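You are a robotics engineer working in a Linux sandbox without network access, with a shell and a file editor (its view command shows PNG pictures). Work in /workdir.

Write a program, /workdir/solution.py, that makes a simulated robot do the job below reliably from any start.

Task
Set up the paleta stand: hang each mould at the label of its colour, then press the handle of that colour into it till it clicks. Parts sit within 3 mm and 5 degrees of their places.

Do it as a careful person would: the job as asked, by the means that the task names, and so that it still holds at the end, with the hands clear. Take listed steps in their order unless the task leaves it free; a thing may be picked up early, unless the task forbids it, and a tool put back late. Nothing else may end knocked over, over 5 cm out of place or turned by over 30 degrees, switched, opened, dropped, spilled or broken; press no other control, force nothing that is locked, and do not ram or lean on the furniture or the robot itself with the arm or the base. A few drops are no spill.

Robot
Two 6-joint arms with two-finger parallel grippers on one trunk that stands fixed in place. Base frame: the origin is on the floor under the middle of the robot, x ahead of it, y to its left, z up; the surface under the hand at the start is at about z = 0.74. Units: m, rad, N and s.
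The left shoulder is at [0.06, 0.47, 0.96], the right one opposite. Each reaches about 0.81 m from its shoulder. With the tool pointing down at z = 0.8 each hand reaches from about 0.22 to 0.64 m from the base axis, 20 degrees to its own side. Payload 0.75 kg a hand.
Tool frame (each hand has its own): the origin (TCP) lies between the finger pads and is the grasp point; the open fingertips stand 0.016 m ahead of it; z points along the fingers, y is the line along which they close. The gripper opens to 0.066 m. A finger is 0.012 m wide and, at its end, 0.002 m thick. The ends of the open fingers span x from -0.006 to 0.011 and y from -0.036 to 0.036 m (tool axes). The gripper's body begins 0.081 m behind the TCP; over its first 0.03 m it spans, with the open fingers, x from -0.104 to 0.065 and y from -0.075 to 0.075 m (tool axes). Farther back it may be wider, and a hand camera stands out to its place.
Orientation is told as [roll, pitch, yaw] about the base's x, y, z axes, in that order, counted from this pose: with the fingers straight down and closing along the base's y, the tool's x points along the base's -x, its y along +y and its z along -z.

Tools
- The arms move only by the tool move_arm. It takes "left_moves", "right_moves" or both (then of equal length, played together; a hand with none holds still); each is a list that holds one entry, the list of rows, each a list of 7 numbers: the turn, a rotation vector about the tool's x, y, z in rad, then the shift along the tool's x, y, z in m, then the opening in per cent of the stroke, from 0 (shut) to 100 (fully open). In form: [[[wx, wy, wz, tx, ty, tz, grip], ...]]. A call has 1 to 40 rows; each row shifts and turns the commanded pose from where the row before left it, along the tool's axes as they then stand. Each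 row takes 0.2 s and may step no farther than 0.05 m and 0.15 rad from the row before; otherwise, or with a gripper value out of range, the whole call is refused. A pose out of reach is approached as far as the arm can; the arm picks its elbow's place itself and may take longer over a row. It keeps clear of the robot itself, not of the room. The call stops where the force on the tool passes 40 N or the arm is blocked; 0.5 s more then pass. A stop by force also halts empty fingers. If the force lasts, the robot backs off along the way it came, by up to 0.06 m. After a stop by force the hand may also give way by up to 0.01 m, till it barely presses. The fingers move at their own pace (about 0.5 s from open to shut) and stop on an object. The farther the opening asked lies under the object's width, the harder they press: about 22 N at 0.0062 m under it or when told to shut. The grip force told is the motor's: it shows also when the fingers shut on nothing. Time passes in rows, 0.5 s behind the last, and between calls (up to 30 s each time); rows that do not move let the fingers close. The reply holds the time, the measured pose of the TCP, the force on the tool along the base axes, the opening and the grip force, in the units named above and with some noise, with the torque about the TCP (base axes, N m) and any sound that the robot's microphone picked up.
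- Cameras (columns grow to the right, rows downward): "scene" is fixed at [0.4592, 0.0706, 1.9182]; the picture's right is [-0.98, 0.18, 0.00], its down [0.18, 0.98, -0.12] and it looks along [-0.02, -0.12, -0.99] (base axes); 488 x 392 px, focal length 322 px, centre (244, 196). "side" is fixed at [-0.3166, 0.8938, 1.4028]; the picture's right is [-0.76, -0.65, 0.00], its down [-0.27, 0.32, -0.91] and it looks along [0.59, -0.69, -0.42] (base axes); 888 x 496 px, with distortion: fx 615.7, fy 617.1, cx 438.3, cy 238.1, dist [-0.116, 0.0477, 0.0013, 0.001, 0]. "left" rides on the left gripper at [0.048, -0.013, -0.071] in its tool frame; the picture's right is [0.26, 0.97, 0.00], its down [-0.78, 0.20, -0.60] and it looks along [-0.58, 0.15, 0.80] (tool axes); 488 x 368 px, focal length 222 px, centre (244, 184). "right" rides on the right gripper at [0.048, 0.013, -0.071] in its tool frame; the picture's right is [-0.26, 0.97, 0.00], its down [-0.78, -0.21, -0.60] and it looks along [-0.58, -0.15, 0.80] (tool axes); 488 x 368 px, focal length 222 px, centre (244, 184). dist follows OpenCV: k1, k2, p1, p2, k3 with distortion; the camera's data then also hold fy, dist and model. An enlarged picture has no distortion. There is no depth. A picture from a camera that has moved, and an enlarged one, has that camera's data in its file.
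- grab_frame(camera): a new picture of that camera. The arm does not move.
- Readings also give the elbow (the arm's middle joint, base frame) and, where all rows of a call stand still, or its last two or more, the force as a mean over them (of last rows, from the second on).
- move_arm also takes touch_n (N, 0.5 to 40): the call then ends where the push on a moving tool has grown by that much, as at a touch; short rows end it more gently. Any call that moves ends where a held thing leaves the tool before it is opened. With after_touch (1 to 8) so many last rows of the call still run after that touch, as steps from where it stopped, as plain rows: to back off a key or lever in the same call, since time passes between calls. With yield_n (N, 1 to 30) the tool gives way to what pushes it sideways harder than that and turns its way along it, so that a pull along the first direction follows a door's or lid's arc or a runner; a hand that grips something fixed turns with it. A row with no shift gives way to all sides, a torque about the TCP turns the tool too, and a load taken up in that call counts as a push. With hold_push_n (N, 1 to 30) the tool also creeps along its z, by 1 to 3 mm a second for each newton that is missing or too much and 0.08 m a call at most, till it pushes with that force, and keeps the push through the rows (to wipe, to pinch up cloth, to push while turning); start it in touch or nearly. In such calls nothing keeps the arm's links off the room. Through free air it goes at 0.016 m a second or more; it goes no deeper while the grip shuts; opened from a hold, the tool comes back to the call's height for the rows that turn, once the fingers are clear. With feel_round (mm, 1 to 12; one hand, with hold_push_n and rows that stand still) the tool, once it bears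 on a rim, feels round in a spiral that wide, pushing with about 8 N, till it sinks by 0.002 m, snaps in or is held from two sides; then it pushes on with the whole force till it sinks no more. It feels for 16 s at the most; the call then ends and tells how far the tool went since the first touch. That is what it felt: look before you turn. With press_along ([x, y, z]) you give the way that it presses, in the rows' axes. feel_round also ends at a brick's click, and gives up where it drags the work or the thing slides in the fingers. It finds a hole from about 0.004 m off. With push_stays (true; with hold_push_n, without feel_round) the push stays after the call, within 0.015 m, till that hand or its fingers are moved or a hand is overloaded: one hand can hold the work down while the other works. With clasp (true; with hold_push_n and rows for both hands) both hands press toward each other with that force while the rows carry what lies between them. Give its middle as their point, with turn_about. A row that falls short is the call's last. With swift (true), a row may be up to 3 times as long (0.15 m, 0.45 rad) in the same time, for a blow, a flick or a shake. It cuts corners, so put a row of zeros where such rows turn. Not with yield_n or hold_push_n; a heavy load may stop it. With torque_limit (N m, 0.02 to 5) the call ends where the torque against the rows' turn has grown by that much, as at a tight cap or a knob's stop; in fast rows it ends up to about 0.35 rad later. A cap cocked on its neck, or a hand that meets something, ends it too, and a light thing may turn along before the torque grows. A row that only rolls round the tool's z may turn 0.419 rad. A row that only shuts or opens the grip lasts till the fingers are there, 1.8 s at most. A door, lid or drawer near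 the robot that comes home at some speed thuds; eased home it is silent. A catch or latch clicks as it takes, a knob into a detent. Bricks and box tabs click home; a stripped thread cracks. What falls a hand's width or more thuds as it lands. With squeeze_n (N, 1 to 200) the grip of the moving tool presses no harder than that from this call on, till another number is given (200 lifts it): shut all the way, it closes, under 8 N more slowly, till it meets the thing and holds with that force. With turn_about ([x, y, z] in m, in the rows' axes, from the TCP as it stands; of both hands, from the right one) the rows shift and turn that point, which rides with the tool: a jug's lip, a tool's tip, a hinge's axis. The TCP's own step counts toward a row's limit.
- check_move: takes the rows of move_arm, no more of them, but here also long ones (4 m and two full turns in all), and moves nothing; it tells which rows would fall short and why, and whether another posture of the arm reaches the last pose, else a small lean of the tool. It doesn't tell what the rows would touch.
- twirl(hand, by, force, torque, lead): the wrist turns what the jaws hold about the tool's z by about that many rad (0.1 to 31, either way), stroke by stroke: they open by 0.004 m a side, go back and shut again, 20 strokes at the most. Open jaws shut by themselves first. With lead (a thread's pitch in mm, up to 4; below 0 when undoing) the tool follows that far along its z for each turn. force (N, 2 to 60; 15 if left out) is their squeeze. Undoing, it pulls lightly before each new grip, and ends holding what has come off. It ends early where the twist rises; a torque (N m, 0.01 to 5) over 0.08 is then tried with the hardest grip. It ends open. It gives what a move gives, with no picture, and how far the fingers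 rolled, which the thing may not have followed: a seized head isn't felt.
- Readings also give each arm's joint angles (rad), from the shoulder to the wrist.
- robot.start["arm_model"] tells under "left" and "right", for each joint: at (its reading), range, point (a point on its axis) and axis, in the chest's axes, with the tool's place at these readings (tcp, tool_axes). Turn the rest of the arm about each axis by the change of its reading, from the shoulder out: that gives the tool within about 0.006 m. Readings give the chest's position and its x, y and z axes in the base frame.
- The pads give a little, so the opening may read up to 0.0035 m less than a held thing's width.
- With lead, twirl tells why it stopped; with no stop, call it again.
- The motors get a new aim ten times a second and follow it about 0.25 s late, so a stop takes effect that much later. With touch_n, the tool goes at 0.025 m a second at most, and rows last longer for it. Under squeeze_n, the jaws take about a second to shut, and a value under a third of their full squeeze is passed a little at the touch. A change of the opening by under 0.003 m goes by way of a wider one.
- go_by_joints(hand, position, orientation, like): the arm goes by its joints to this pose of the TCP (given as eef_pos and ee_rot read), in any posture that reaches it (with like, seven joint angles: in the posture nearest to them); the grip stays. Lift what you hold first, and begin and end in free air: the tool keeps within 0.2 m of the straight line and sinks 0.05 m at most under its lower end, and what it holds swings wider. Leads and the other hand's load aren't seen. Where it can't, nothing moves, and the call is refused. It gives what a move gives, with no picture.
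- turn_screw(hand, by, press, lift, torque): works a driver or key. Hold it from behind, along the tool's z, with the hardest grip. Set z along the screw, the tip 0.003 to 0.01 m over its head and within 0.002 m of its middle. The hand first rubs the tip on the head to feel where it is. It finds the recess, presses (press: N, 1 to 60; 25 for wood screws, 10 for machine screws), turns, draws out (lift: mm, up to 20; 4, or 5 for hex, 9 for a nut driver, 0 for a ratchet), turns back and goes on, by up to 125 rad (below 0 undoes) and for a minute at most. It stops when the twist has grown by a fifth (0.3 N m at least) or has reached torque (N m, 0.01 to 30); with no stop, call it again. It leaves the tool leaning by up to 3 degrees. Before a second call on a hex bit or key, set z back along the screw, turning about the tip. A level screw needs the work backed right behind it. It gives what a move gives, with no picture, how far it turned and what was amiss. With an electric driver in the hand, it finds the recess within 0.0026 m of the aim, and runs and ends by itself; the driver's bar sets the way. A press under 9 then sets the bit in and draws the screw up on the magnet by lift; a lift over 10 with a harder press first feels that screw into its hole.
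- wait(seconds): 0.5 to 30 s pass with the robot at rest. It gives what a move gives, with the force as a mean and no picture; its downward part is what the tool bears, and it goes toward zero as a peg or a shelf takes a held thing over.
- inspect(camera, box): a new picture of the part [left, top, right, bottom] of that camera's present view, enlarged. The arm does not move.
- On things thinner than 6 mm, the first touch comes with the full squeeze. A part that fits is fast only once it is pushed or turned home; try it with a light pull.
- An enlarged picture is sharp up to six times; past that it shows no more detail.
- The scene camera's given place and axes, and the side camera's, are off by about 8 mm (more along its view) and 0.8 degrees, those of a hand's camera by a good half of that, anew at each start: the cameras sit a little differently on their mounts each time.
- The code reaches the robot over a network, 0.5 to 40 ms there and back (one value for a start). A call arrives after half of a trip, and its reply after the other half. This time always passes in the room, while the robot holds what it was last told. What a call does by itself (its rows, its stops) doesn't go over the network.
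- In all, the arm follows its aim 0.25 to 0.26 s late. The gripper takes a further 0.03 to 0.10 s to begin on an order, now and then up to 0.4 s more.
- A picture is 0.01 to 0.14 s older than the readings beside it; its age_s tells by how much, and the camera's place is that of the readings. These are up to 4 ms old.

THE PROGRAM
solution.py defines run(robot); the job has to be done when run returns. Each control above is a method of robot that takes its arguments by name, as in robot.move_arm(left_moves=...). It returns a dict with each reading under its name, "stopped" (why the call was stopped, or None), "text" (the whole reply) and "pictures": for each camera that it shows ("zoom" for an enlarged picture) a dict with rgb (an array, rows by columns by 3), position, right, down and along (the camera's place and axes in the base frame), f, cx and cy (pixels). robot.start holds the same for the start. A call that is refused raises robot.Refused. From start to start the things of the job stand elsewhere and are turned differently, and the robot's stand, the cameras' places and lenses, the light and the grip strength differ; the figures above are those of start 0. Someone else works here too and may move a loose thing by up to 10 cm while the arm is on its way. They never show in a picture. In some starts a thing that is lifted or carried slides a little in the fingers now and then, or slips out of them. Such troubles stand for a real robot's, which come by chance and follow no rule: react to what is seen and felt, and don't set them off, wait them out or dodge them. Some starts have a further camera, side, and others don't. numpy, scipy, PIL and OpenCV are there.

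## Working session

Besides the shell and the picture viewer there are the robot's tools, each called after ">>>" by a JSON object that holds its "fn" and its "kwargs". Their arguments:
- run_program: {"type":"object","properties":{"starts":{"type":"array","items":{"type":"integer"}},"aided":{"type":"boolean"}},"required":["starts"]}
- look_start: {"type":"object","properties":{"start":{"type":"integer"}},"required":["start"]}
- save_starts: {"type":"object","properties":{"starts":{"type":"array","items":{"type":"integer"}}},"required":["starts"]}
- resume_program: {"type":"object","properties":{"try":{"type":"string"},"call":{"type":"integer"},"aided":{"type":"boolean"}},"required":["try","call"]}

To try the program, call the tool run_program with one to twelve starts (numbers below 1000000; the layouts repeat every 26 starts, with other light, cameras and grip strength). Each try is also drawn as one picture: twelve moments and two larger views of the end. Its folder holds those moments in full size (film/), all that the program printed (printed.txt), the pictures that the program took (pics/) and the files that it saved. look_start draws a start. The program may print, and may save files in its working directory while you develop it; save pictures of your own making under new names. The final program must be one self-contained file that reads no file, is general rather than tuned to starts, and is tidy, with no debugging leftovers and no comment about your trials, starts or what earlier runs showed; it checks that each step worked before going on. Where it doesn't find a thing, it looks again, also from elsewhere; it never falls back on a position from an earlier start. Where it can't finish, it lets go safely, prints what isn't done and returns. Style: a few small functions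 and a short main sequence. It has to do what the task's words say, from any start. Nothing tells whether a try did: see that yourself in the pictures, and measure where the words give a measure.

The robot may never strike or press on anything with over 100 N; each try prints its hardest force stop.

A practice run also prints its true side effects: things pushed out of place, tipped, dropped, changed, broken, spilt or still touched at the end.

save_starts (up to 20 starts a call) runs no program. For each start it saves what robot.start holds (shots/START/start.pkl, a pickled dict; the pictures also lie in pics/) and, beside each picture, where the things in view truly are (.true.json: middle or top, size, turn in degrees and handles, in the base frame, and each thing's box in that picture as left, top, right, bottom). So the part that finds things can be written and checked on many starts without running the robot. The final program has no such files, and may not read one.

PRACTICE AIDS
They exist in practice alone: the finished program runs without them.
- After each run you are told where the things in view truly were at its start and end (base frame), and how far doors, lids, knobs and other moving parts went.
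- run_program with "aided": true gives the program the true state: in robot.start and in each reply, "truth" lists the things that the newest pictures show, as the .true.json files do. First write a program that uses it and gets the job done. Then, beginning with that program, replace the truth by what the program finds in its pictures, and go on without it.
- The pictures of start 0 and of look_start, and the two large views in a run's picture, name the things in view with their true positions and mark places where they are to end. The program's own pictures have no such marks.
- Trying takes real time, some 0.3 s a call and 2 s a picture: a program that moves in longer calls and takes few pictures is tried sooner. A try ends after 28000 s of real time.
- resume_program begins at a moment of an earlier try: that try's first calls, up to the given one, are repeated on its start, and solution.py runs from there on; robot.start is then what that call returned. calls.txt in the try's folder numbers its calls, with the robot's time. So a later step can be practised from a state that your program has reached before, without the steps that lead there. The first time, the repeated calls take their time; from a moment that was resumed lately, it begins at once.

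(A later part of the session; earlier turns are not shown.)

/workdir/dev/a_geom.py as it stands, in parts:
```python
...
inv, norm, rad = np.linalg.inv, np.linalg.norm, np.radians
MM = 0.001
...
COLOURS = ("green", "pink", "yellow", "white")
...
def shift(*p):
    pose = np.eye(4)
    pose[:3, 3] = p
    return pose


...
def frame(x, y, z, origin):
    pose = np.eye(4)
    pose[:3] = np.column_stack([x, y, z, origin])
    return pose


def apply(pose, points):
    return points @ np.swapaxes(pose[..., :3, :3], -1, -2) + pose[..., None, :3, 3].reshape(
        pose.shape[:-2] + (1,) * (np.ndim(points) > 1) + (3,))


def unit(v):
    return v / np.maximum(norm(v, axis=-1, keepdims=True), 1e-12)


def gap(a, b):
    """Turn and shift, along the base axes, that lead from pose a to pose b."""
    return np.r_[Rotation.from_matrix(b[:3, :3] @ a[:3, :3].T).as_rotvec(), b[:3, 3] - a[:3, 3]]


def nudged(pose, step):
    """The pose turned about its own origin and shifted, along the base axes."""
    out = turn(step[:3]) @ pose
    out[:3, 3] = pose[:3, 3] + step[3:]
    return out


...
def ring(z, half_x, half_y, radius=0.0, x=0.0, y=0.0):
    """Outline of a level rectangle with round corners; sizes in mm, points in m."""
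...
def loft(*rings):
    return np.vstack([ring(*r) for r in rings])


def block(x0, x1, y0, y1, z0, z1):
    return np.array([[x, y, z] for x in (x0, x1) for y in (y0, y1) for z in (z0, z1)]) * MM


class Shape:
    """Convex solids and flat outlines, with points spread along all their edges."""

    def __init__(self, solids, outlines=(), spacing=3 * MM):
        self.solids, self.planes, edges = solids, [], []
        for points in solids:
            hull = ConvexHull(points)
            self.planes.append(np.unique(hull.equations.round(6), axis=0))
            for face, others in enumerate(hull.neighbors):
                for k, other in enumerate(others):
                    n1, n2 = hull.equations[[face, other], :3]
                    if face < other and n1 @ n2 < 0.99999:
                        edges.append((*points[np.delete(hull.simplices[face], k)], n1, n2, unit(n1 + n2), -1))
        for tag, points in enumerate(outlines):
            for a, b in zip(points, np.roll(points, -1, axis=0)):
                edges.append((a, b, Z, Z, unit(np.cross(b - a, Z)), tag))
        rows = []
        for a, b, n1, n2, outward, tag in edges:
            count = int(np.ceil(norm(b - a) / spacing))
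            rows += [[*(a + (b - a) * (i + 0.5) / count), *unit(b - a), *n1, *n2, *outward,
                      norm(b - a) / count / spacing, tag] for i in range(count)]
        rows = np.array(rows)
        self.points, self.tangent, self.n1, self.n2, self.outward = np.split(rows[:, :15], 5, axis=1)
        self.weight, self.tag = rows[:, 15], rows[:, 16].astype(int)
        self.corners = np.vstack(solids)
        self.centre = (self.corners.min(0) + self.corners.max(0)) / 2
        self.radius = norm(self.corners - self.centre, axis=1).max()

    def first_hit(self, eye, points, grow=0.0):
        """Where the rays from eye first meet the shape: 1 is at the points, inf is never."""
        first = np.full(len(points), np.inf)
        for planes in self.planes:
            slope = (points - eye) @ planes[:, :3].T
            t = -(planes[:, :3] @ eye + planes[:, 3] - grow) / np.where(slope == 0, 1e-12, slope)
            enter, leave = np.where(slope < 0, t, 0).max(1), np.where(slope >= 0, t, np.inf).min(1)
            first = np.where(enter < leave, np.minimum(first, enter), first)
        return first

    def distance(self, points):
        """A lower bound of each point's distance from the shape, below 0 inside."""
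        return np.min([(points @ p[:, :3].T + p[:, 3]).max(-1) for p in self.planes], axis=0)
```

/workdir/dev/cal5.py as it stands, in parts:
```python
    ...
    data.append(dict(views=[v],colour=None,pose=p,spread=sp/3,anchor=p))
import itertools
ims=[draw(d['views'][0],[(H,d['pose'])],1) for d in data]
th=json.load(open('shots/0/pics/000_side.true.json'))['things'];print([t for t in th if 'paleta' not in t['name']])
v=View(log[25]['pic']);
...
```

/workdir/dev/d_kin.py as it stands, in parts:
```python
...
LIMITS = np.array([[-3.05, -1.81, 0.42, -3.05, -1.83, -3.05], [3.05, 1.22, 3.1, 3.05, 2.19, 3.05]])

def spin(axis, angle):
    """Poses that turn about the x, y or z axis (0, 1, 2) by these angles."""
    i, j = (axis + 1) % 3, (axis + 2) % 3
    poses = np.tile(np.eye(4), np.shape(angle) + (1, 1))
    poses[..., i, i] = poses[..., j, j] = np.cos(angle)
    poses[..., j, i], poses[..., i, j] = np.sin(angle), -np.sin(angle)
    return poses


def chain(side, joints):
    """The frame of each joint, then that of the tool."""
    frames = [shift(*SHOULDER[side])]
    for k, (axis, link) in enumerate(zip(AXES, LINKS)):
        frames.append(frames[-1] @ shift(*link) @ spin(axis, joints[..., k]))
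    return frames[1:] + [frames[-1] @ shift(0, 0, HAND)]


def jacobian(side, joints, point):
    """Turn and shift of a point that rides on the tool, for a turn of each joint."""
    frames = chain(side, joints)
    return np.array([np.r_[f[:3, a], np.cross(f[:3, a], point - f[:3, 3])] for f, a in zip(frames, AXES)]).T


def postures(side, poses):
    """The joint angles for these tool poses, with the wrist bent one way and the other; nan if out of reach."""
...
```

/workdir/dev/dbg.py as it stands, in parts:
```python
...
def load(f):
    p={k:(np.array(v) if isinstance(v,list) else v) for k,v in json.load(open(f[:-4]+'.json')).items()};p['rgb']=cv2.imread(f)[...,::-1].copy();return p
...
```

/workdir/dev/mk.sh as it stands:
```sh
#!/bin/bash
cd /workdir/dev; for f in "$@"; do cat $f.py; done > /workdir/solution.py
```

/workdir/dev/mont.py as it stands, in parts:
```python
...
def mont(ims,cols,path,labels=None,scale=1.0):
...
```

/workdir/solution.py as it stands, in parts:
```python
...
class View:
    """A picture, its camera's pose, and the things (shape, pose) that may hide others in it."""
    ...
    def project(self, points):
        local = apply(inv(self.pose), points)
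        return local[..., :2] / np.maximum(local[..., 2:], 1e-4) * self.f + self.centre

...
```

>>> {"fn": "run_program", "kwargs": {"starts": [1], "aided": true}}

```text
start 1: the program ran to its end; ended at 29 s after 39 calls; force stops 0; side effects: none; picture: runs/012_start1/film.png
truly, at the start (base frame, m): paleta stand middle [0.49, -0.039, 0.779], turned -78.0 degrees; green paleta mould middle [0.464, 0.244, 0.765], turned -92.0 degrees; pink paleta mould middle [0.47, 0.388, 0.765], turned -92.0 degrees; yellow paleta mould middle [0.461, 0.173, 0.765], turned -92.0 degrees; white paleta mould middle [0.467, 0.316, 0.765], turned -92.0 degrees; green paleta handle middle [0.375, -0.425, 0.796], turned 113.0 degrees; pink paleta handle middle [0.585, -0.328, 0.758], turned -34.0 degrees; yellow paleta handle middle [0.324, -0.287, 0.758], turned 9.0 degrees; white paleta handle middle [0.494, -0.306, 0.816], turned -88.0 degrees; mould board middle [0.465, 0.28, 0.748], turned -92.0 degrees; handle holder middle [0.456, -0.352, 0.78], turned -88.0 degrees; paleta leaflet middle [0.731, -0.007, 0.873], turned -89.0 degrees
truly, at the end (base frame, m): paleta stand middle [0.49, -0.039, 0.779], turned -78.0 degrees; green paleta mould middle [0.464, 0.244, 0.765], turned -92.0 degrees; pink paleta mould middle [0.47, 0.388, 0.765], turned -92.0 degrees; yellow paleta mould middle [0.461, 0.173, 0.765], turned -92.0 degrees; white paleta mould middle [0.467, 0.316, 0.765], turned -92.0 degrees; green paleta handle middle [0.375, -0.425, 0.796], turned 113.0 degrees; pink paleta handle middle [0.585, -0.328, 0.758], turned -34.0 degrees; yellow paleta handle middle [0.324, -0.287, 0.758], turned 9.0 degrees; white paleta handle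 middle [0.494, -0.306, 0.816], turned -88.0 degrees; wooden tray middle [0.783, 0.65, 0.752], turned -90.0 degrees; folded blue t-shirt middle [0.493, 0.648, 0.771], turned -89.0 degrees; folded blue t-shirt middle [0.497, 0.641, 0.75], turned -91.0 degrees; handle holder middle [0.456, -0.352, 0.78], turned -88.0 degrees
w [-11.8  26.   -3.   -2.5  -0.6 -10.6] [  2.   9.   8. -14.   6.  17.] [ 0. -0. -0.  0.  0.  0.]
w [-11.8  26.   -3.   -2.3  -0.6 -10.4] [  2.  10.   6. -14.   6.  17.] [ 0.3 -0.7 -0.1  0.2  0.1  0.1]
w [-10.8  23.2  -3.   -2.1  -0.5 -10.3] [  2.  10.   6. -14.   6.  17.] [ 0.5 -1.3 -0.1  0.3  0.2  0.2]
w [-10.8  23.2  -3.   -2.   -0.4 -10.2] [  2.  10.   6. -14.   6.  17.] [ 0.8 -1.8  0.2  0.7  0.2  0.2]
w [-10.8  23.2  -3.   -2.1  -0.4 -10.4] [  2.  10.   4. -14.   6.  17.] [ 1.  -2.2  0.1  0.8  0.3  0.2]
z [-10.7  23.2  -5.   -2.   -0.3 -10.4] [  2.  10.   4. -14.   6.  17.] [ 1.2 -2.4  0.1  0.9  0.3  0.2]
z [-11.1  22.   -5.6  -2.   -0.3 -10.4] [  2.  12.   4. -14.   5.  17.] [ 1.3 -2.6  0.1  1.   0.4  0.2]
z [-11.1  22.   -5.6  -1.9  -0.3 -10.4] [  2.  12.   2. -14.   5.  17.] [ 1.4 -2.8  0.   1.1  0.4  0.2]
z [-11.1  22.   -5.6  -1.8  -0.2 -10.4] [  2.  12.   2. -14.   5.  17.] [ 1.4 -2.9  0.   1.1  0.4  0.2]
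1 [-11.1  22.   -5.6  -1.7  -0.2 -10.4] [  2.  12.   2. -14.   5.  17.] 
2 [ -9.4  19.4   0.   -1.4   0.6 -10. ] [ 2. 12.  2. -8.  5. 10.] 
3 [ -9.   18.5  -2.   -1.4   0.5 -10.1] [ 2. 12.  2. -8.  3. 10.] 
4 [-7.9 15.7  0.  -0.9  0.7 -9.9] [ 2. 14.  2. -5.  1.  4.] 
5 [ -7.9  15.7   0.   -1.1   0.6 -11.4] [ 2. 14.  6. -3. -2.  1.] 
6 [ -8.6  17.6   0.   -1.7   0.4 -13. ] [ 2. 14. 11.  0. -6. -3.] 
7 [ -8.   15.7   6.   -2.2   0.4 -14.4] [  2.  14.  15.   4.  -8. -11.] 
8 [ -8.7  13.3   3.7  -1.8   0.4 -14.5] [  2.  14.  15.   6.  -9. -13.] 
9 [ -7.9  11.4   3.7  -1.7   0.4 -14.7] [  2.  14.  16.   6. -11. -15.] 
10 [ -8.7  13.3   3.7  -2.2   0.3 -16.4] [  2.  16.  22.   9. -15. -20.] 
11 [ -7.9  11.4   3.7  -1.9   0.3 -16.5] [  2.  16.  22.   9. -16. -20.] 
12 [ -7.6  10.5   2.7  -1.5   0.3 -17.2] [  2.  16.  25.  11. -22. -22.] 
1 [ -7.9  11.4   2.7  -1.5   0.2 -17.6] [  2.  16.  25.  11. -22. -22.] 
2 [ -7.9  11.4   2.7  -1.8   0.2 -18.6] [  2.  17.  25.  11. -22. -22.] 
3 [ -8.   15.7   4.   -2.4   0.8 -20.1] [  4.  19.  25.  11. -22. -20.] 
4 [ -9.7  20.4   2.   -2.6   1.4 -23. ] [  4.  23.  25.   9. -23. -17.] 
5 [-10.5  20.1   3.4  -3.    2.2 -23.2] [  5.  24.  25.   9. -23. -15.] 
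6 [ -9.7  20.4   2.   -2.8   3.7 -23.2] [  9.  26.  22.   6. -23. -10.]
```

```bash
cd /workdir; sed -i 's/^LIMITS = .*/LIMITS = np.array([[-2.95, -1.7, 0.42, -2.95, -1.73, -2.95], [2.95, 1.13, 3.0, 2.95, 2.1, 2.95]])/' dev/d_kin.py
cat >> dev/d_kin.py <<'E'


def slack(side, joints, way):
    """How far from their aims weight and friction leave the joints, when they have turned this way (1 or -1)."""
    frames = chain(side, joints)
    weight = frames[-1][:3, 3] - 0.11 * frames[-1][:3, 2]
    lever = -jacobian(side, joints, weight)[5]
    return (lever * SAG - way * (FRICTION + abs(lever) * LOADED_FRICTION)) * 0.001


class Arm:
    """One arm. Its offsets (of the six joints, then of its base) turn what it reads into where it truly is."""

    def __init__(self, robot, side):
        self.robot, self.side, self.opening = robot, side, OPEN
        self.offsets, self.way, self.bias = np.zeros(9), np.ones(6), np.zeros((2, 6))
        self.read(robot.start)
        self.aim = self.joints

    def read(self, reply):
        self.reply = reply
        pose = shift(*self.told("eef_pos"))
        pose[:3, :3] = Rotation.from_euler("xyz", self.told("ee_rot")).as_matrix() @ FINGERS_DOWN
        coarse = self.told("joint angles")[[0, 1, 3, 4, 5, 6]] * SENSE[self.side]
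        fine = min(postures(self.side, pose), key=lambda joints: norm(joints - coarse))
        self.joints = fine if abs(fine - coarse).max() < 0.02 else coarse

    def told(self, name):
        return np.array(self.reply[f"{self.side}_{name}"])

    def frames(self, joints):
        return [shift(*self.offsets[6:]) @ f for f in chain(self.side, joints + self.offsets[:6])]

    def tool(self):
        return self.frames(self.joints)[-1]

    def solve(self, poses):
        """Joint readings for these tool poses, with the wrist bent one way and the other; nan if there are none."""
        joints = postures(self.side, shift(*-self.offsets[6:]) @ poses) - self.offsets[:6]
        joints[~((joints > LIMITS[0]) & (joints < LIMITS[1])).all(-1)] = np.nan
        return joints

    def sync(self, joints):
        """Goes to joints close by, which makes the commanded pose known."""
        pose = chain(self.side, joints)[-1]
        self.read(self.robot.go_by_joints(
            hand=self.side, position=pose[:3, 3].tolist(), like=np.insert(joints * SENSE[self.side], 2, 0).tolist(),
            orientation=Rotation.from_matrix(pose[:3, :3] @ FINGERS_DOWN).as_euler("xyz").tolist()))
        self.aim = joints

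    def rows(self, aim):
        """The rows that take the joints' aims straight to these."""
        for count in itertools.count(1 + int(abs(aim - self.aim).max() / 0.2)):
            poses = chain(self.side, np.linspace(self.aim, aim, count + 1))[-1]
            steps = np.array([gap(np.eye(4), step) for step in inv(poses[:-1]) @ poses[1:]])
            if norm(steps[:, :3], axis=1).max() < 0.149 and norm(steps[:, 3:], axis=1).max() < 0.049:
                self.aim = aim
                return [[*step, 100 * self.opening / OPEN] for step in steps.tolist()]

    def send(self, aims, **options):
        """Moves the joints' aims through these; tells whether it got to the end."""
        rows = [row for aim in aims for row in self.rows(aim)]
        for first in range(0, len(rows), 40):
            self.read(self.robot.move_arm(**{f"{self.side}_moves": [rows[first:first + 40]]}, **options))
            if self.reply["stopped"] or "as far as the arm can" in self.reply["text"]:
                self.aim = self.joints
                return False
        return True

    def follow(self, path, **options):
        """Moves the joints through a path, aiming past it by what weight and friction will take."""
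        aims, last = [], self.joints
        for joints in path:
            self.way = np.where(abs(joints - last) > 0.0015, np.sign(joints - last), self.way)
            bias = np.where(self.way > 0, *self.bias)
            aims.append(joints - slack(self.side, joints, self.way) - bias)
            last = joints
        return self.send(aims, **options)

    def line(self, goal, step=0.015):
        """Joint readings along the straight way to this tool pose."""
        start = self.tool()
        whole = gap(start, goal)
        count = 1 + int(max(norm(whole[:3]) / 0.1, norm(whole[3:]) / step))
        poses = np.array([nudged(start, whole * (k + 1) / count) for k in range(count)])
        return self.solve(poses)[int(self.joints[4] + self.offsets[4] < 0)]

    def glide(self, goal, within=np.inf, tries=6):
        """Goes straight to a tool pose, and corrects till it is within that distance of it."""
        for _ in range(tries):
            path = self.line(goal)
            if np.isnan(path).any() or not self.follow(path):
                return False
            self.bias += 0.7 * np.clip(self.joints - path[-1], -0.012, 0.012) * [self.way > 0, self.way < 0]
            if norm(gap(self.tool(), goal) * [0.05, 0.05, 0.05, 1, 1, 0.6]) < within:
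                break
        return True
E
python3 - <<'E'
s=open('/workdir/dev/d_kin.py').read()
s=s.replace("\n\ndef spin(",'''SENSE = {"left": np.array([-1, 1, 1, -1, 1, -1]), "right": np.ones(6)}
FINGERS_DOWN = np.diag([-1.0, 1.0, -1.0])
OPEN = 0.066
SAG = np.array([0, 56, 15, 100, 50, 0])
FRICTION, LOADED_FRICTION = np.array([2.7, 12, 7, 2, 4, 2]), np.array([0, 20, 0, 60, 0, 0])


def spin(''',1)
open('/workdir/dev/d_kin.py','w').write(s)
s=open('/workdir/dev/a_geom.py').read()
open('/workdir/dev/a_geom.py','w').write("import itertools\n\n"+s)
E
cat > dev/e5.py <<'E'
def run(robot):
    np.set_printoptions(precision=1,suppress=True,linewidth=190)
    a=Arm(robot,'left');a.sync(a.joints+[0,-.3,.15,0,.15,0])
    a.follow([np.array([.3,0,1.3,0,1,0])]);rng=np.random.default_rng(0)
    def st(G):
        out=[]
        for k in range(6):
            a.glide(G,tries=1);e=gap(a.tool(),G)*1000;out.append(str(e[3:]))
            if norm(e*[.05,.05,.05,1,1,.6])<.9:break
        print(' '.join(out),e[:3])
    for q in ([.3,.7,1.05,.6,.8,-.5],[.4,.45,1.5,-.9,.7,1.5],[.2,.2,1.9,.4,.9,2.5],[.35,.8,.8,-.5,1.1,-2]):
        q=np.array(q);G=a.frames(q)[-1];print('goal',G[:3,3]*1000)
        U=a.solve(shift(0,0,.04)@G)[0]
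        if np.isnan(U).any(): U=a.solve(G@shift(0,0,-.04))[0]
        a.follow([U,U]);print((a.joints-U)*1000);st(G)
        for i in range(4): G=nudged(G,rng.normal(0,1,6)*[.015,.015,.015,.003,.003,.002]+[0,0,0,0,0,-.004]);st(G)
        a.glide(shift(-.03,0,.06)@G)
E
dev/mk.sh a_geom c_fit d_kin e5
```

```text
(no output)
```

>>> {"fn": "run_program", "kwargs": {"starts": [1], "aided": true}}

```text
start 1: the program ran to its end; ended at 73 s after 68 calls; force stops 0; side effects: none; picture: runs/013_start1/film.png
truly, at the start (base frame, m): paleta stand middle [0.49, -0.039, 0.779], turned -78.0 degrees; green paleta mould middle [0.464, 0.244, 0.765], turned -92.0 degrees; pink paleta mould middle [0.47, 0.388, 0.765], turned -92.0 degrees; yellow paleta mould middle [0.461, 0.173, 0.765], turned -92.0 degrees; white paleta mould middle [0.467, 0.316, 0.765], turned -92.0 degrees; green paleta handle middle [0.375, -0.425, 0.796], turned 113.0 degrees; pink paleta handle middle [0.585, -0.328, 0.758], turned -34.0 degrees; yellow paleta handle middle [0.324, -0.287, 0.758], turned 9.0 degrees; white paleta handle middle [0.494, -0.306, 0.816], turned -88.0 degrees; mould board middle [0.465, 0.28, 0.748], turned -92.0 degrees; handle holder middle [0.456, -0.352, 0.78], turned -88.0 degrees; paleta leaflet middle [0.731, -0.007, 0.873], turned -89.0 degrees
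truly, at the end (base frame, m): paleta stand middle [0.49, -0.039, 0.779], turned -78.0 degrees; green paleta mould middle [0.464, 0.244, 0.765], turned -92.0 degrees; pink paleta mould middle [0.47, 0.388, 0.765], turned -92.0 degrees; yellow paleta mould middle [0.461, 0.173, 0.765], turned -92.0 degrees; white paleta mould middle [0.467, 0.316, 0.765], turned -92.0 degrees; green paleta handle middle [0.375, -0.425, 0.796], turned 113.0 degrees; pink paleta handle middle [0.585, -0.328, 0.758], turned -34.0 degrees; yellow paleta handle middle [0.324, -0.287, 0.758], turned 9.0 degrees; white paleta handle middle [0.494, -0.306, 0.816], turned -88.0 degrees; wooden tray middle [0.783, 0.65, 0.752], turned -90.0 degrees; folded blue t-shirt middle [0.493, 0.648, 0.771], turned -89.0 degrees; folded blue t-shirt middle [0.497, 0.641, 0.75], turned -91.0 degrees; handle holder middle [0.456, -0.352, 0.78], turned -88.0 degrees
goal [656.9 739.3 956.5]
[ 7.2  2.6 -6.6 -5.2  0.7 12.2]
[-0.6 -0.1 -1.6] [0.5 0.9 2.2] [-0.1  1.4  0.6] [-0.3  1.1 -0.8] [-1.1 -0.1 -0.7] [ 0.1 -0.3  0.2] [-4.9 -3.5  5.5]
[ 1.3 -1.7  0.6] [ 0.8 -0.4  2.2] [-0.2  0.8 -0.5] [-0.5  1.2 -3.1] [-0.7  0.  -1.4] [ 0.3 -1.2  0.1] [-1.6 -2.8 -1. ]
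[ 0.2 -0.6  0.6] [ 1.  -6.7 -0.4]
[ 0.1  0.3 -0.8] [-4.3  2.9 -2. ]
[-0.3 -0.4 -1.8] [ 0.   0.1 -0.9] [3.7 0.1 2.3]
goal [628.9 601.1 962.3]
[ 0.6 -4.2  0.4 10.3 -3.1 -7. ]
[ 1.2 -2.   0.7] [ 0.6 -0.9  2.3] [0.4 1.2 0.9] [-0.2  0.2 -0.9] [-6.4  1.8  7.6]
[-0.9 -0.9 -1.5] [-0.   0.9 -0.5] [1.  0.8 0.7] [0.7 0.9 1. ] [-0.1  0.3  0.5] [ 0.6 -4.4 -3.3]
[ 0.4 -0.4  0.8] [ 0.2 -3.7  4.6]
[-0.1 -0.5 -0.6] [ 5.6 -1.8 -3.4]
[-0.2  0.3  0.8] [-7.  -0.8  2.4]
goal [451.  611.4 903.7]
[ 1.2 -1.9 -0.2 -5.7  0.6  2.9]
[ 0.6  0.8 -0.5] [0.5 0.9 2.1] [ 0.6  0.3 -0.4] [ 0.4 -1.   3.7]
[-1.4 -0.8 -1.3] [-1.3  0.   0.5] [0.6 0.2 2.3] [ 0.8 -0.2  1.8] [ 0.5 -0.4 -0.5] [ 0.1  0.8 -0.4]
[ 0.6 -0.4 -1.2] [-0.4 -0.1 -0.2] [-1.9  1.4  2.3]
[0.3 1.  0.5] [0.2 0.1 1.1] [-0.3 -0.9 -1.3]
[ 0.3 -1.2  0.1] [ 0.7  0.8 -0.6] [ 0.6 -0.9 -0.5] [ 0.4  0.  -0.1] [2.1 2.5 1.5]
goal [692.9 610.2 958.8]
[ 1.5  2.  -8.4 -2.1  6.3 -2.3]
[ 0.7 -0.7 -0.7] [ 0.9 -0.5 -0.6] [-0.6 -1.1  0.2] [-0.5  0.9 -1. ] [-1.2  1.5 -1.6] [1.6 1.  3.4] [  2.1 -10.8   7. ]
[ 0.2 -1.1 -0.8] [ 0.1 -0.1 -0.4] [-3.4  4.3 -6.6]
[-0.  -0.2 -0.6] [1.3 3.6 3.5]
[ 0.2 -0.2  0.7] [-5.  -3.7 -1.5]
[-1.   0.2 -1. ] [-0.2 -0.1  1.4] [0.3 0.  1.9] [-0.2 -0.5  1.1] [ 2.1 -0.4 -0.3]
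```

```bash
cd /workdir
cat > /tmp/v.py <<'E'
for f in ('a_geom','c_fit','d_kin','dbg'): exec(open(f'/workdir/dev/{f}.py').read())
ims=[]
for s in range(12):
    d=pickle.load(open(f'runs/009_start{s}/scene.pkl','rb'));v=View(d['scene']);im=(np.clip(v.rgb,0,1)**.7*255).astype('u1').copy()
    def L(a,b,c): 
        u=v.project(np.array([a,b],float));cv2.line(im,tuple(int(x) for x in u[0]),tuple(int(x) for x in u[1]),c,1)
    L([.1,-.75,0],[.4,-.75,0],(255,0,0));L([.1,-.85,0],[.4,-.85,0],(0,0,255));L([.2,-.3,.83],[.2,.3,.83],(0,255,0));L([.4,-.7,.74],[.8,-.7,.74],(255,0,255))
    ims.append(im)
mont(ims,4,'tmp/a.png',None,1)
E
python3 /tmp/v.py
```

```text
(no output)
```

View /workdir/tmp/a.png

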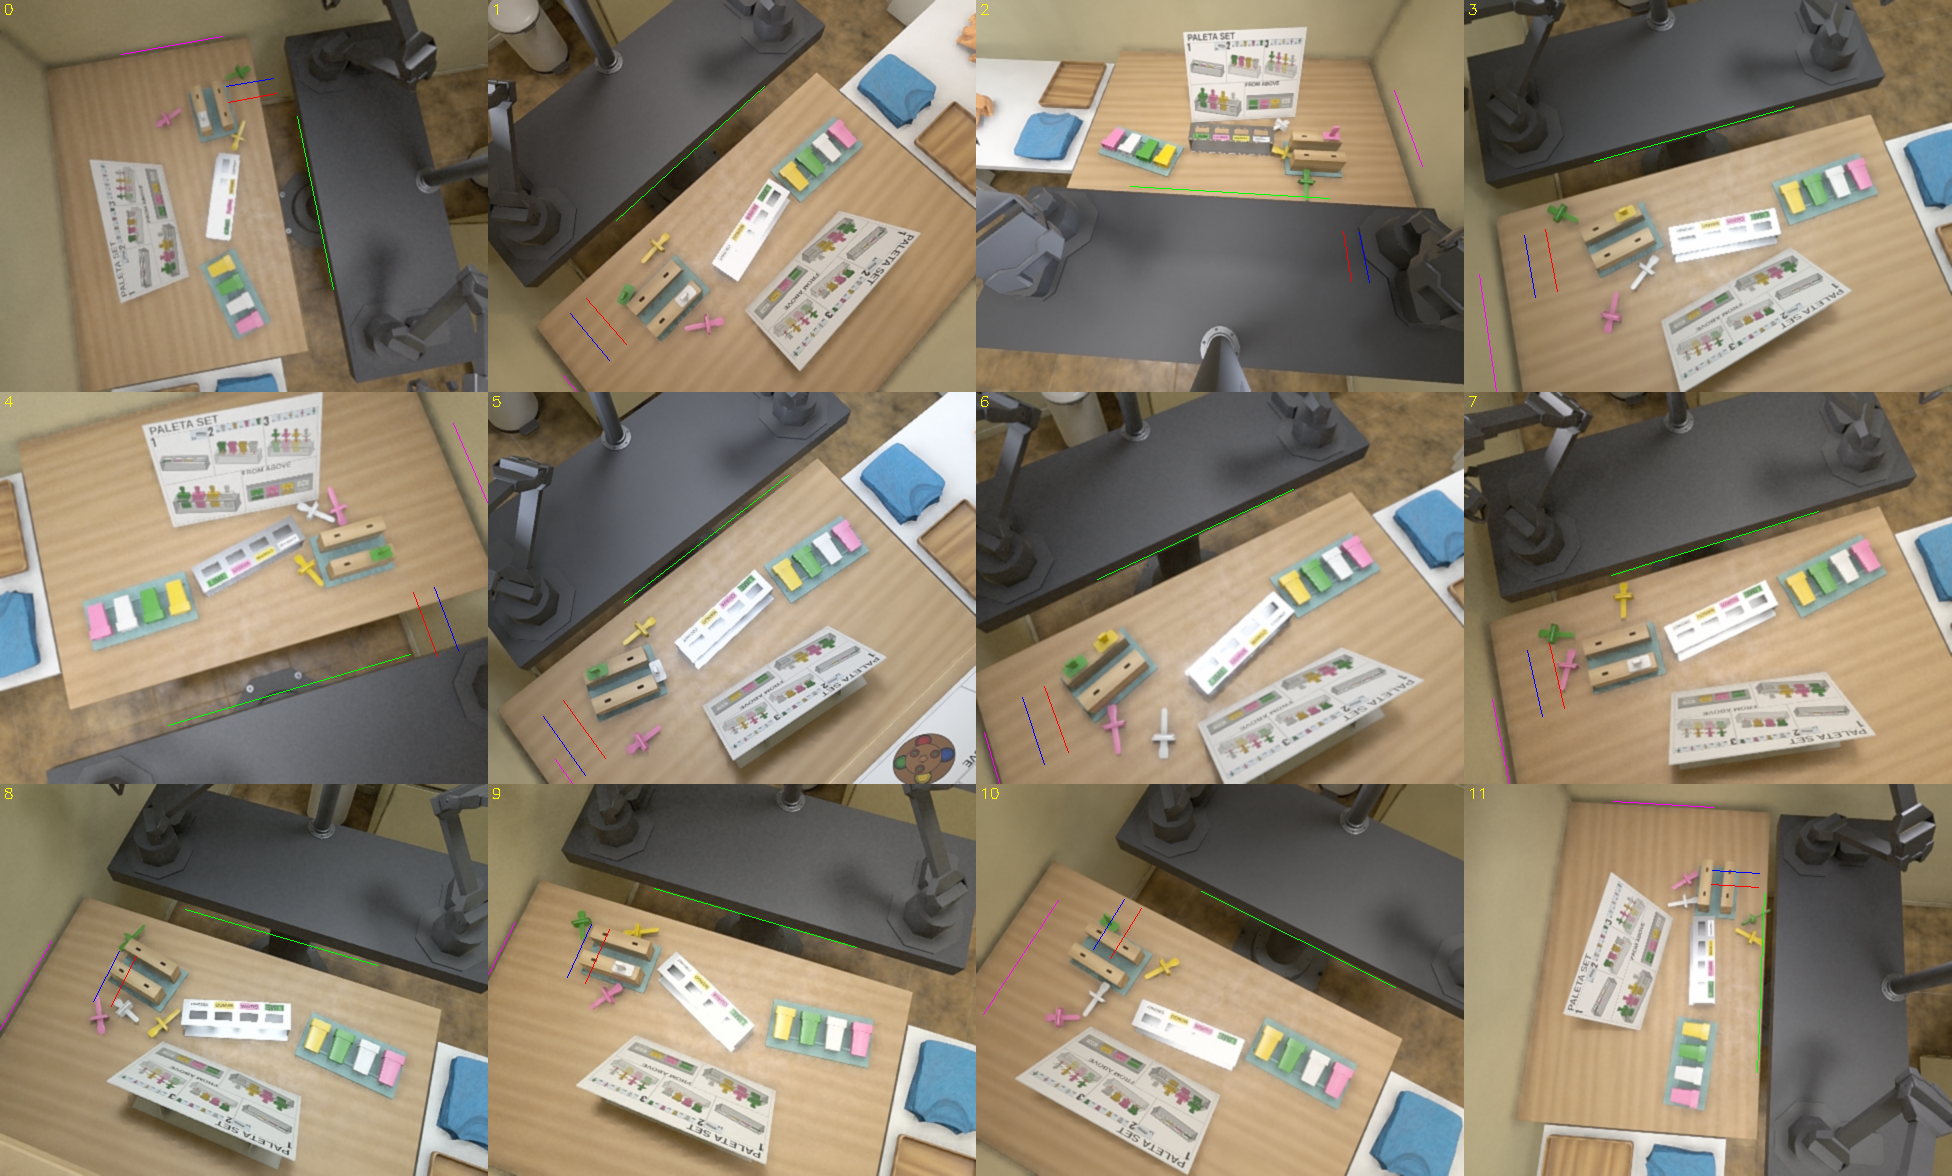

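```bash
cd /workdir; python3 - <<'E'
s=open('dev/a_geom.py').read()
a=s.index('class Shape:');b=s.index('    def first_hit')
s=s[:a]+'''class Shape:
    """Convex solids and flat outlines (points, colour), with points spread along all their edges."""

    def __init__(self, solids, outlines=(), spacing=3 * MM):
        self.planes, edges = [], []
        for points in solids:
            hull = ConvexHull(points)
            self.planes.append(np.unique(hull.equations.round(6), axis=0))
            for face, others in enumerate(hull.neighbors):
                for k, other in enumerate(others):
                    n1, n2 = hull.equations[[face, other], :3]
                    if face < other and n1 @ n2 < 0.99999:
                        edges.append((*points[np.delete(hull.simplices[face], k)], n1, n2, unit(n1 + n2), -1))
        for tag, (points, _) in enumerate(outlines):
            for a, b in zip(points, np.roll(points, -1, axis=0)):
                edges.append((a, b, Z, Z, unit(np.cross(b - a, Z)), tag))
        rows = []
        for a, b, n1, n2, outward, tag in edges:
            count = int(np.ceil(norm(b - a) / spacing))
            rows += [[*(a + (b - a) * (i + 0.5) / count), *unit(b - a), *n1, *n2, *outward,
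                      norm(b - a) / count / spacing, tag] for i in range(count)]
        rows = np.array(rows)
        touched = sum((rows[:, :3] @ p[:, :3].T + p[:, 3]).max(1) < 0.1 * MM for p in self.planes)
        rows = rows[touched < 2]
        self.points, self.tangent, self.n1, self.n2, self.outward = np.split(rows[:, :15], 5, axis=1)
        self.weight, self.tag = rows[:, 15], rows[:, 16].astype(int)
        self.solids, self.tints, self.corners = solids, [tint for _, tint in outlines], np.vstack(solids)
        self.centre = (self.corners.min(0) + self.corners.max(0)) / 2
        self.radius = norm(self.corners - self.centre, axis=1).max()
        self.boxes = [((p.max(0) + p.min(0)) / 2, (p.max(0) - p.min(0)) / 2) for p in [self.corners, *solids]]

'''+s[b:]
a=s.index('    def distance(')
s=s[:a]+'''    def distance(self, points, far=0.06):
        """Each point's distance from the boxes round the solids, below 0 inside; exact up to far."""
        middle, half = self.boxes[0]
        beyond = abs(points - middle) - half
        distance = np.maximum(np.maximum(beyond[..., 0], beyond[..., 1]), beyond[..., 2])
        near = distance < far
        beyond = np.array([abs(points[near] - middle) - half for middle, half in self.boxes[1:]])
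        distance[near] = (norm(np.maximum(beyond, 0), axis=2) + np.minimum(beyond.max(2), 0)).min(0)
        return distance


def skin(solid, spacing):
    """Points spread over the faces of a convex solid, about that far apart."""
    shares = np.array([[i, j, 24 - i - j] for i in range(25) for j in range(25 - i)]) / 24
    points = np.vstack([solid, *(shares @ solid[ConvexHull(solid).simplices])])
    kept, away = [], np.full(len(points), np.inf)
    while away.max() > spacing * 0.7:
        corner = away[:len(solid)].max() > spacing * 0.35
        kept.append(points[(away[:len(solid)] if corner else away).argmax()])
        away = np.minimum(away, norm(points - kept[-1], axis=1))
    return np.array(kept)
'''
open('dev/a_geom.py','w').write(s)
E
cat > dev/b_shapes.py <<'E'


# ---------------------------------------------------------------- the things of the job, in mm

SLOTS = dict(zip(COLOURS, (-105, -35, 35, 105)))
STAND_TOP, COLLAR = 78, 22

MOULD = Shape([loft((0, 28, 15.5, 4.5), (-COLLAR, 28, 15.5, 4.5)), loft((-21, 24.05, 11.55, 4.5), (-88, 21, 8.3, 4.9))],
              [(ring(0, 24.7, 13, 4), None)])
HANDLE = Shape([loft((3, 28, 15.5, 4.8), (0, 28, 15.5, 4.8)),
                loft((1, 24.6, 12.55, 6), (-4.3, 24.6, 12.55, 6), (-5.9, 23.4, 11.1, 5)),
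                loft((-5, 7, 2.15, 1.7), (-60, 7, 2.15, 1.7), (-66, 4, 1.4, 1.2)),
                loft((2, 8.55, 4.2, 3), (20.05, 8.55, 4.2, 3)),
                loft((20, 8.55, 4.2, 3), (30, 12, 4.7, 4), (43, 12, 4.7, 4), (47, 9, 3.7, 3))], spacing=2.5 * MM)
STAND = Shape([block(-150, 150, -45, 30, STAND_TOP - 2.5, STAND_TOP), block(-150, 150, -45, 45, 0, 2.5),
               block(-150, -148, -44, 29, 3, STAND_TOP - 3), block(148, 150, -44, 29, 3, STAND_TOP - 3)],
              [(ring(STAND_TOP, 25, 12.2, 4, x), None) for x in SLOTS.values()]
              + [(ring(STAND_TOP, 28, 10, 0, x, -30.3), colour) for colour, x in SLOTS.items()], 4 * MM)
HOLDER = Shape([block(-100, 100, -75, 75, 0, 10), block(-85, 85, 22, 62, 10.2, 80), block(-85, 85, -62, -22, 10.2, 80)],
               spacing=5 * MM)
BOARD = Shape([block(-145, 145, -70, 70, 0, 10)], spacing=5 * MM)
LEAFLET = Shape([block(-210, 210, 0, 297, -100, 0)], spacing=10 * MM)
LEAFLET_LEAN = rad(63)

FINGERTIP = np.array([3.2, 0, 15]) * MM
FINGER = [loft((14.4, 4.85, 0.65, 0, 3.25, 0.25), (-30, 17.1, 8.3, 0, 0, 12.1)),
          loft((-29, 17, 8.2, 0, 0, 12), (-48, 27, 10, 0, 0, 15), (-71, 20, 10.5, 0, 0, 15.5))]
GRIPPER_BODY = [block(-22, 22, -75, 75, -99, -71), block(-32, 32, -50, 50, -99, -81), block(30, 65, -27, 27, -90, -66),
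                block(-122, -40, -26, 26, -138, -90), block(-43, 25, -25, 25, -135, -83)]
E
cat > dev/e_plan.py <<'E'


# ---------------------------------------------------------------- planning

def hand_points():
    """Points on the shut gripper, the way each goes as it opens, and the room each needs."""
    finger = np.vstack([skin(FINGER[0], 7 * MM), skin(FINGER[1], 18 * MM)])
    body = np.vstack([skin(solid, 32 * MM) for solid in GRIPPER_BODY])
    points = np.vstack([finger, finger * [1, -1, 1], body])
    opens = np.outer(np.repeat([0.5, -0.5, 0], [len(finger), len(finger), len(body)]), Y)
    return points, opens, 0.05 * norm(points - FINGERTIP, axis=1)


HAND_POINTS, HAND_OPENS, HAND_ROOM = hand_points()
LOAD_POINTS = {shape: np.vstack([skin(solid, 12 * MM) for solid in shape.solids]) for shape in (MOULD, HANDLE)}


def distance(points, obstacles):
    return np.min([shape.distance(apply(inv(pose), points)) for shape, pose in obstacles], axis=0)


def room(arm, joints, opening, obstacles, load=None):
    """How far the hand, the forearm and a load (points in the tool's frame) stay clear, for each row of joints."""
    frames = arm.frames(joints)
    elbow, wrist, tool = frames[2][:, None, :3, 3], frames[3][:, None, :3, 3], frames[-1]
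    spine = [wrist + (elbow - wrist) * share for share in np.arange(0, 1, 0.12)]
    spine += [wrist + tool[:, None, :3, 2] * along for along in (0.03, 0.06)]
    parts = [apply(tool, HAND_POINTS + HAND_OPENS * np.reshape(opening, (-1, 1, 1))), *spine]
    needed = [HAND_ROOM, [0.047] * len(spine)]
    if load is not None:
        parts.append(apply(tool, load))
        needed.append(np.zeros(len(load)))
    return (distance(np.concatenate(parts, axis=1), obstacles) - np.concatenate(needed)).min(1)


def grasps(pinches):
    """Tool poses in a part's frame that pinch it, with the width between the fingers and a mark for each."""
    rows = []
    for point, across, width, mark, bites in pinches:
        ahead = Z if across is not Z else X
        for angle, flip, bite in itertools.product(rad(np.arange(-180, 180, 7.5)), (1, -1), bites):
            along = -ahead * np.cos(angle) + np.cross(across, ahead) * np.sin(angle)
            pose = frame(np.cross(flip * across, along), flip * across, along, np.array(point) * MM)
            rows.append((pose @ shift(*(Z * bite * MM - FINGERTIP)), width * MM, mark + 0.25 * min(bite, 9)))
    return [np.array(column) for column in zip(*rows)]


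def own_room(shape, poses, widths):
    """How far the open hand stays clear of the part that it is about to pinch."""
    points = HAND_POINTS + HAND_OPENS * np.minimum(widths + 10 * MM, OPEN)[:, None, None]
    backed = [shape.distance(apply(poses @ shift(0, 0, -back), points)) - HAND_ROOM / 2 for back in (0, 0.012, 0.025)]
    return np.min(backed, axis=(0, 2))


def usable_grasps(shape, pinches):
    poses, widths, marks = grasps(pinches)
    keep = own_room(shape, poses, widths) > 1.5 * MM
    return poses[keep], widths[keep], marks[keep]
E
cat > /tmp/t.py <<'E'
import time;t=time.time()
for f in ('a_geom','b_shapes','c_fit','d_kin','e_plan'): exec(open(f'/workdir/dev/{f}.py').read())
print(time.time()-t,len(HAND_POINTS),[len(v) for v in LOAD_POINTS.values()],len(HANDLE.points),len(MOULD.points),len(STAND.points))
E
python3 /tmp/t.py
```

```text
0.9629237651824951 342 [152, 115] 1206 710 1412
```

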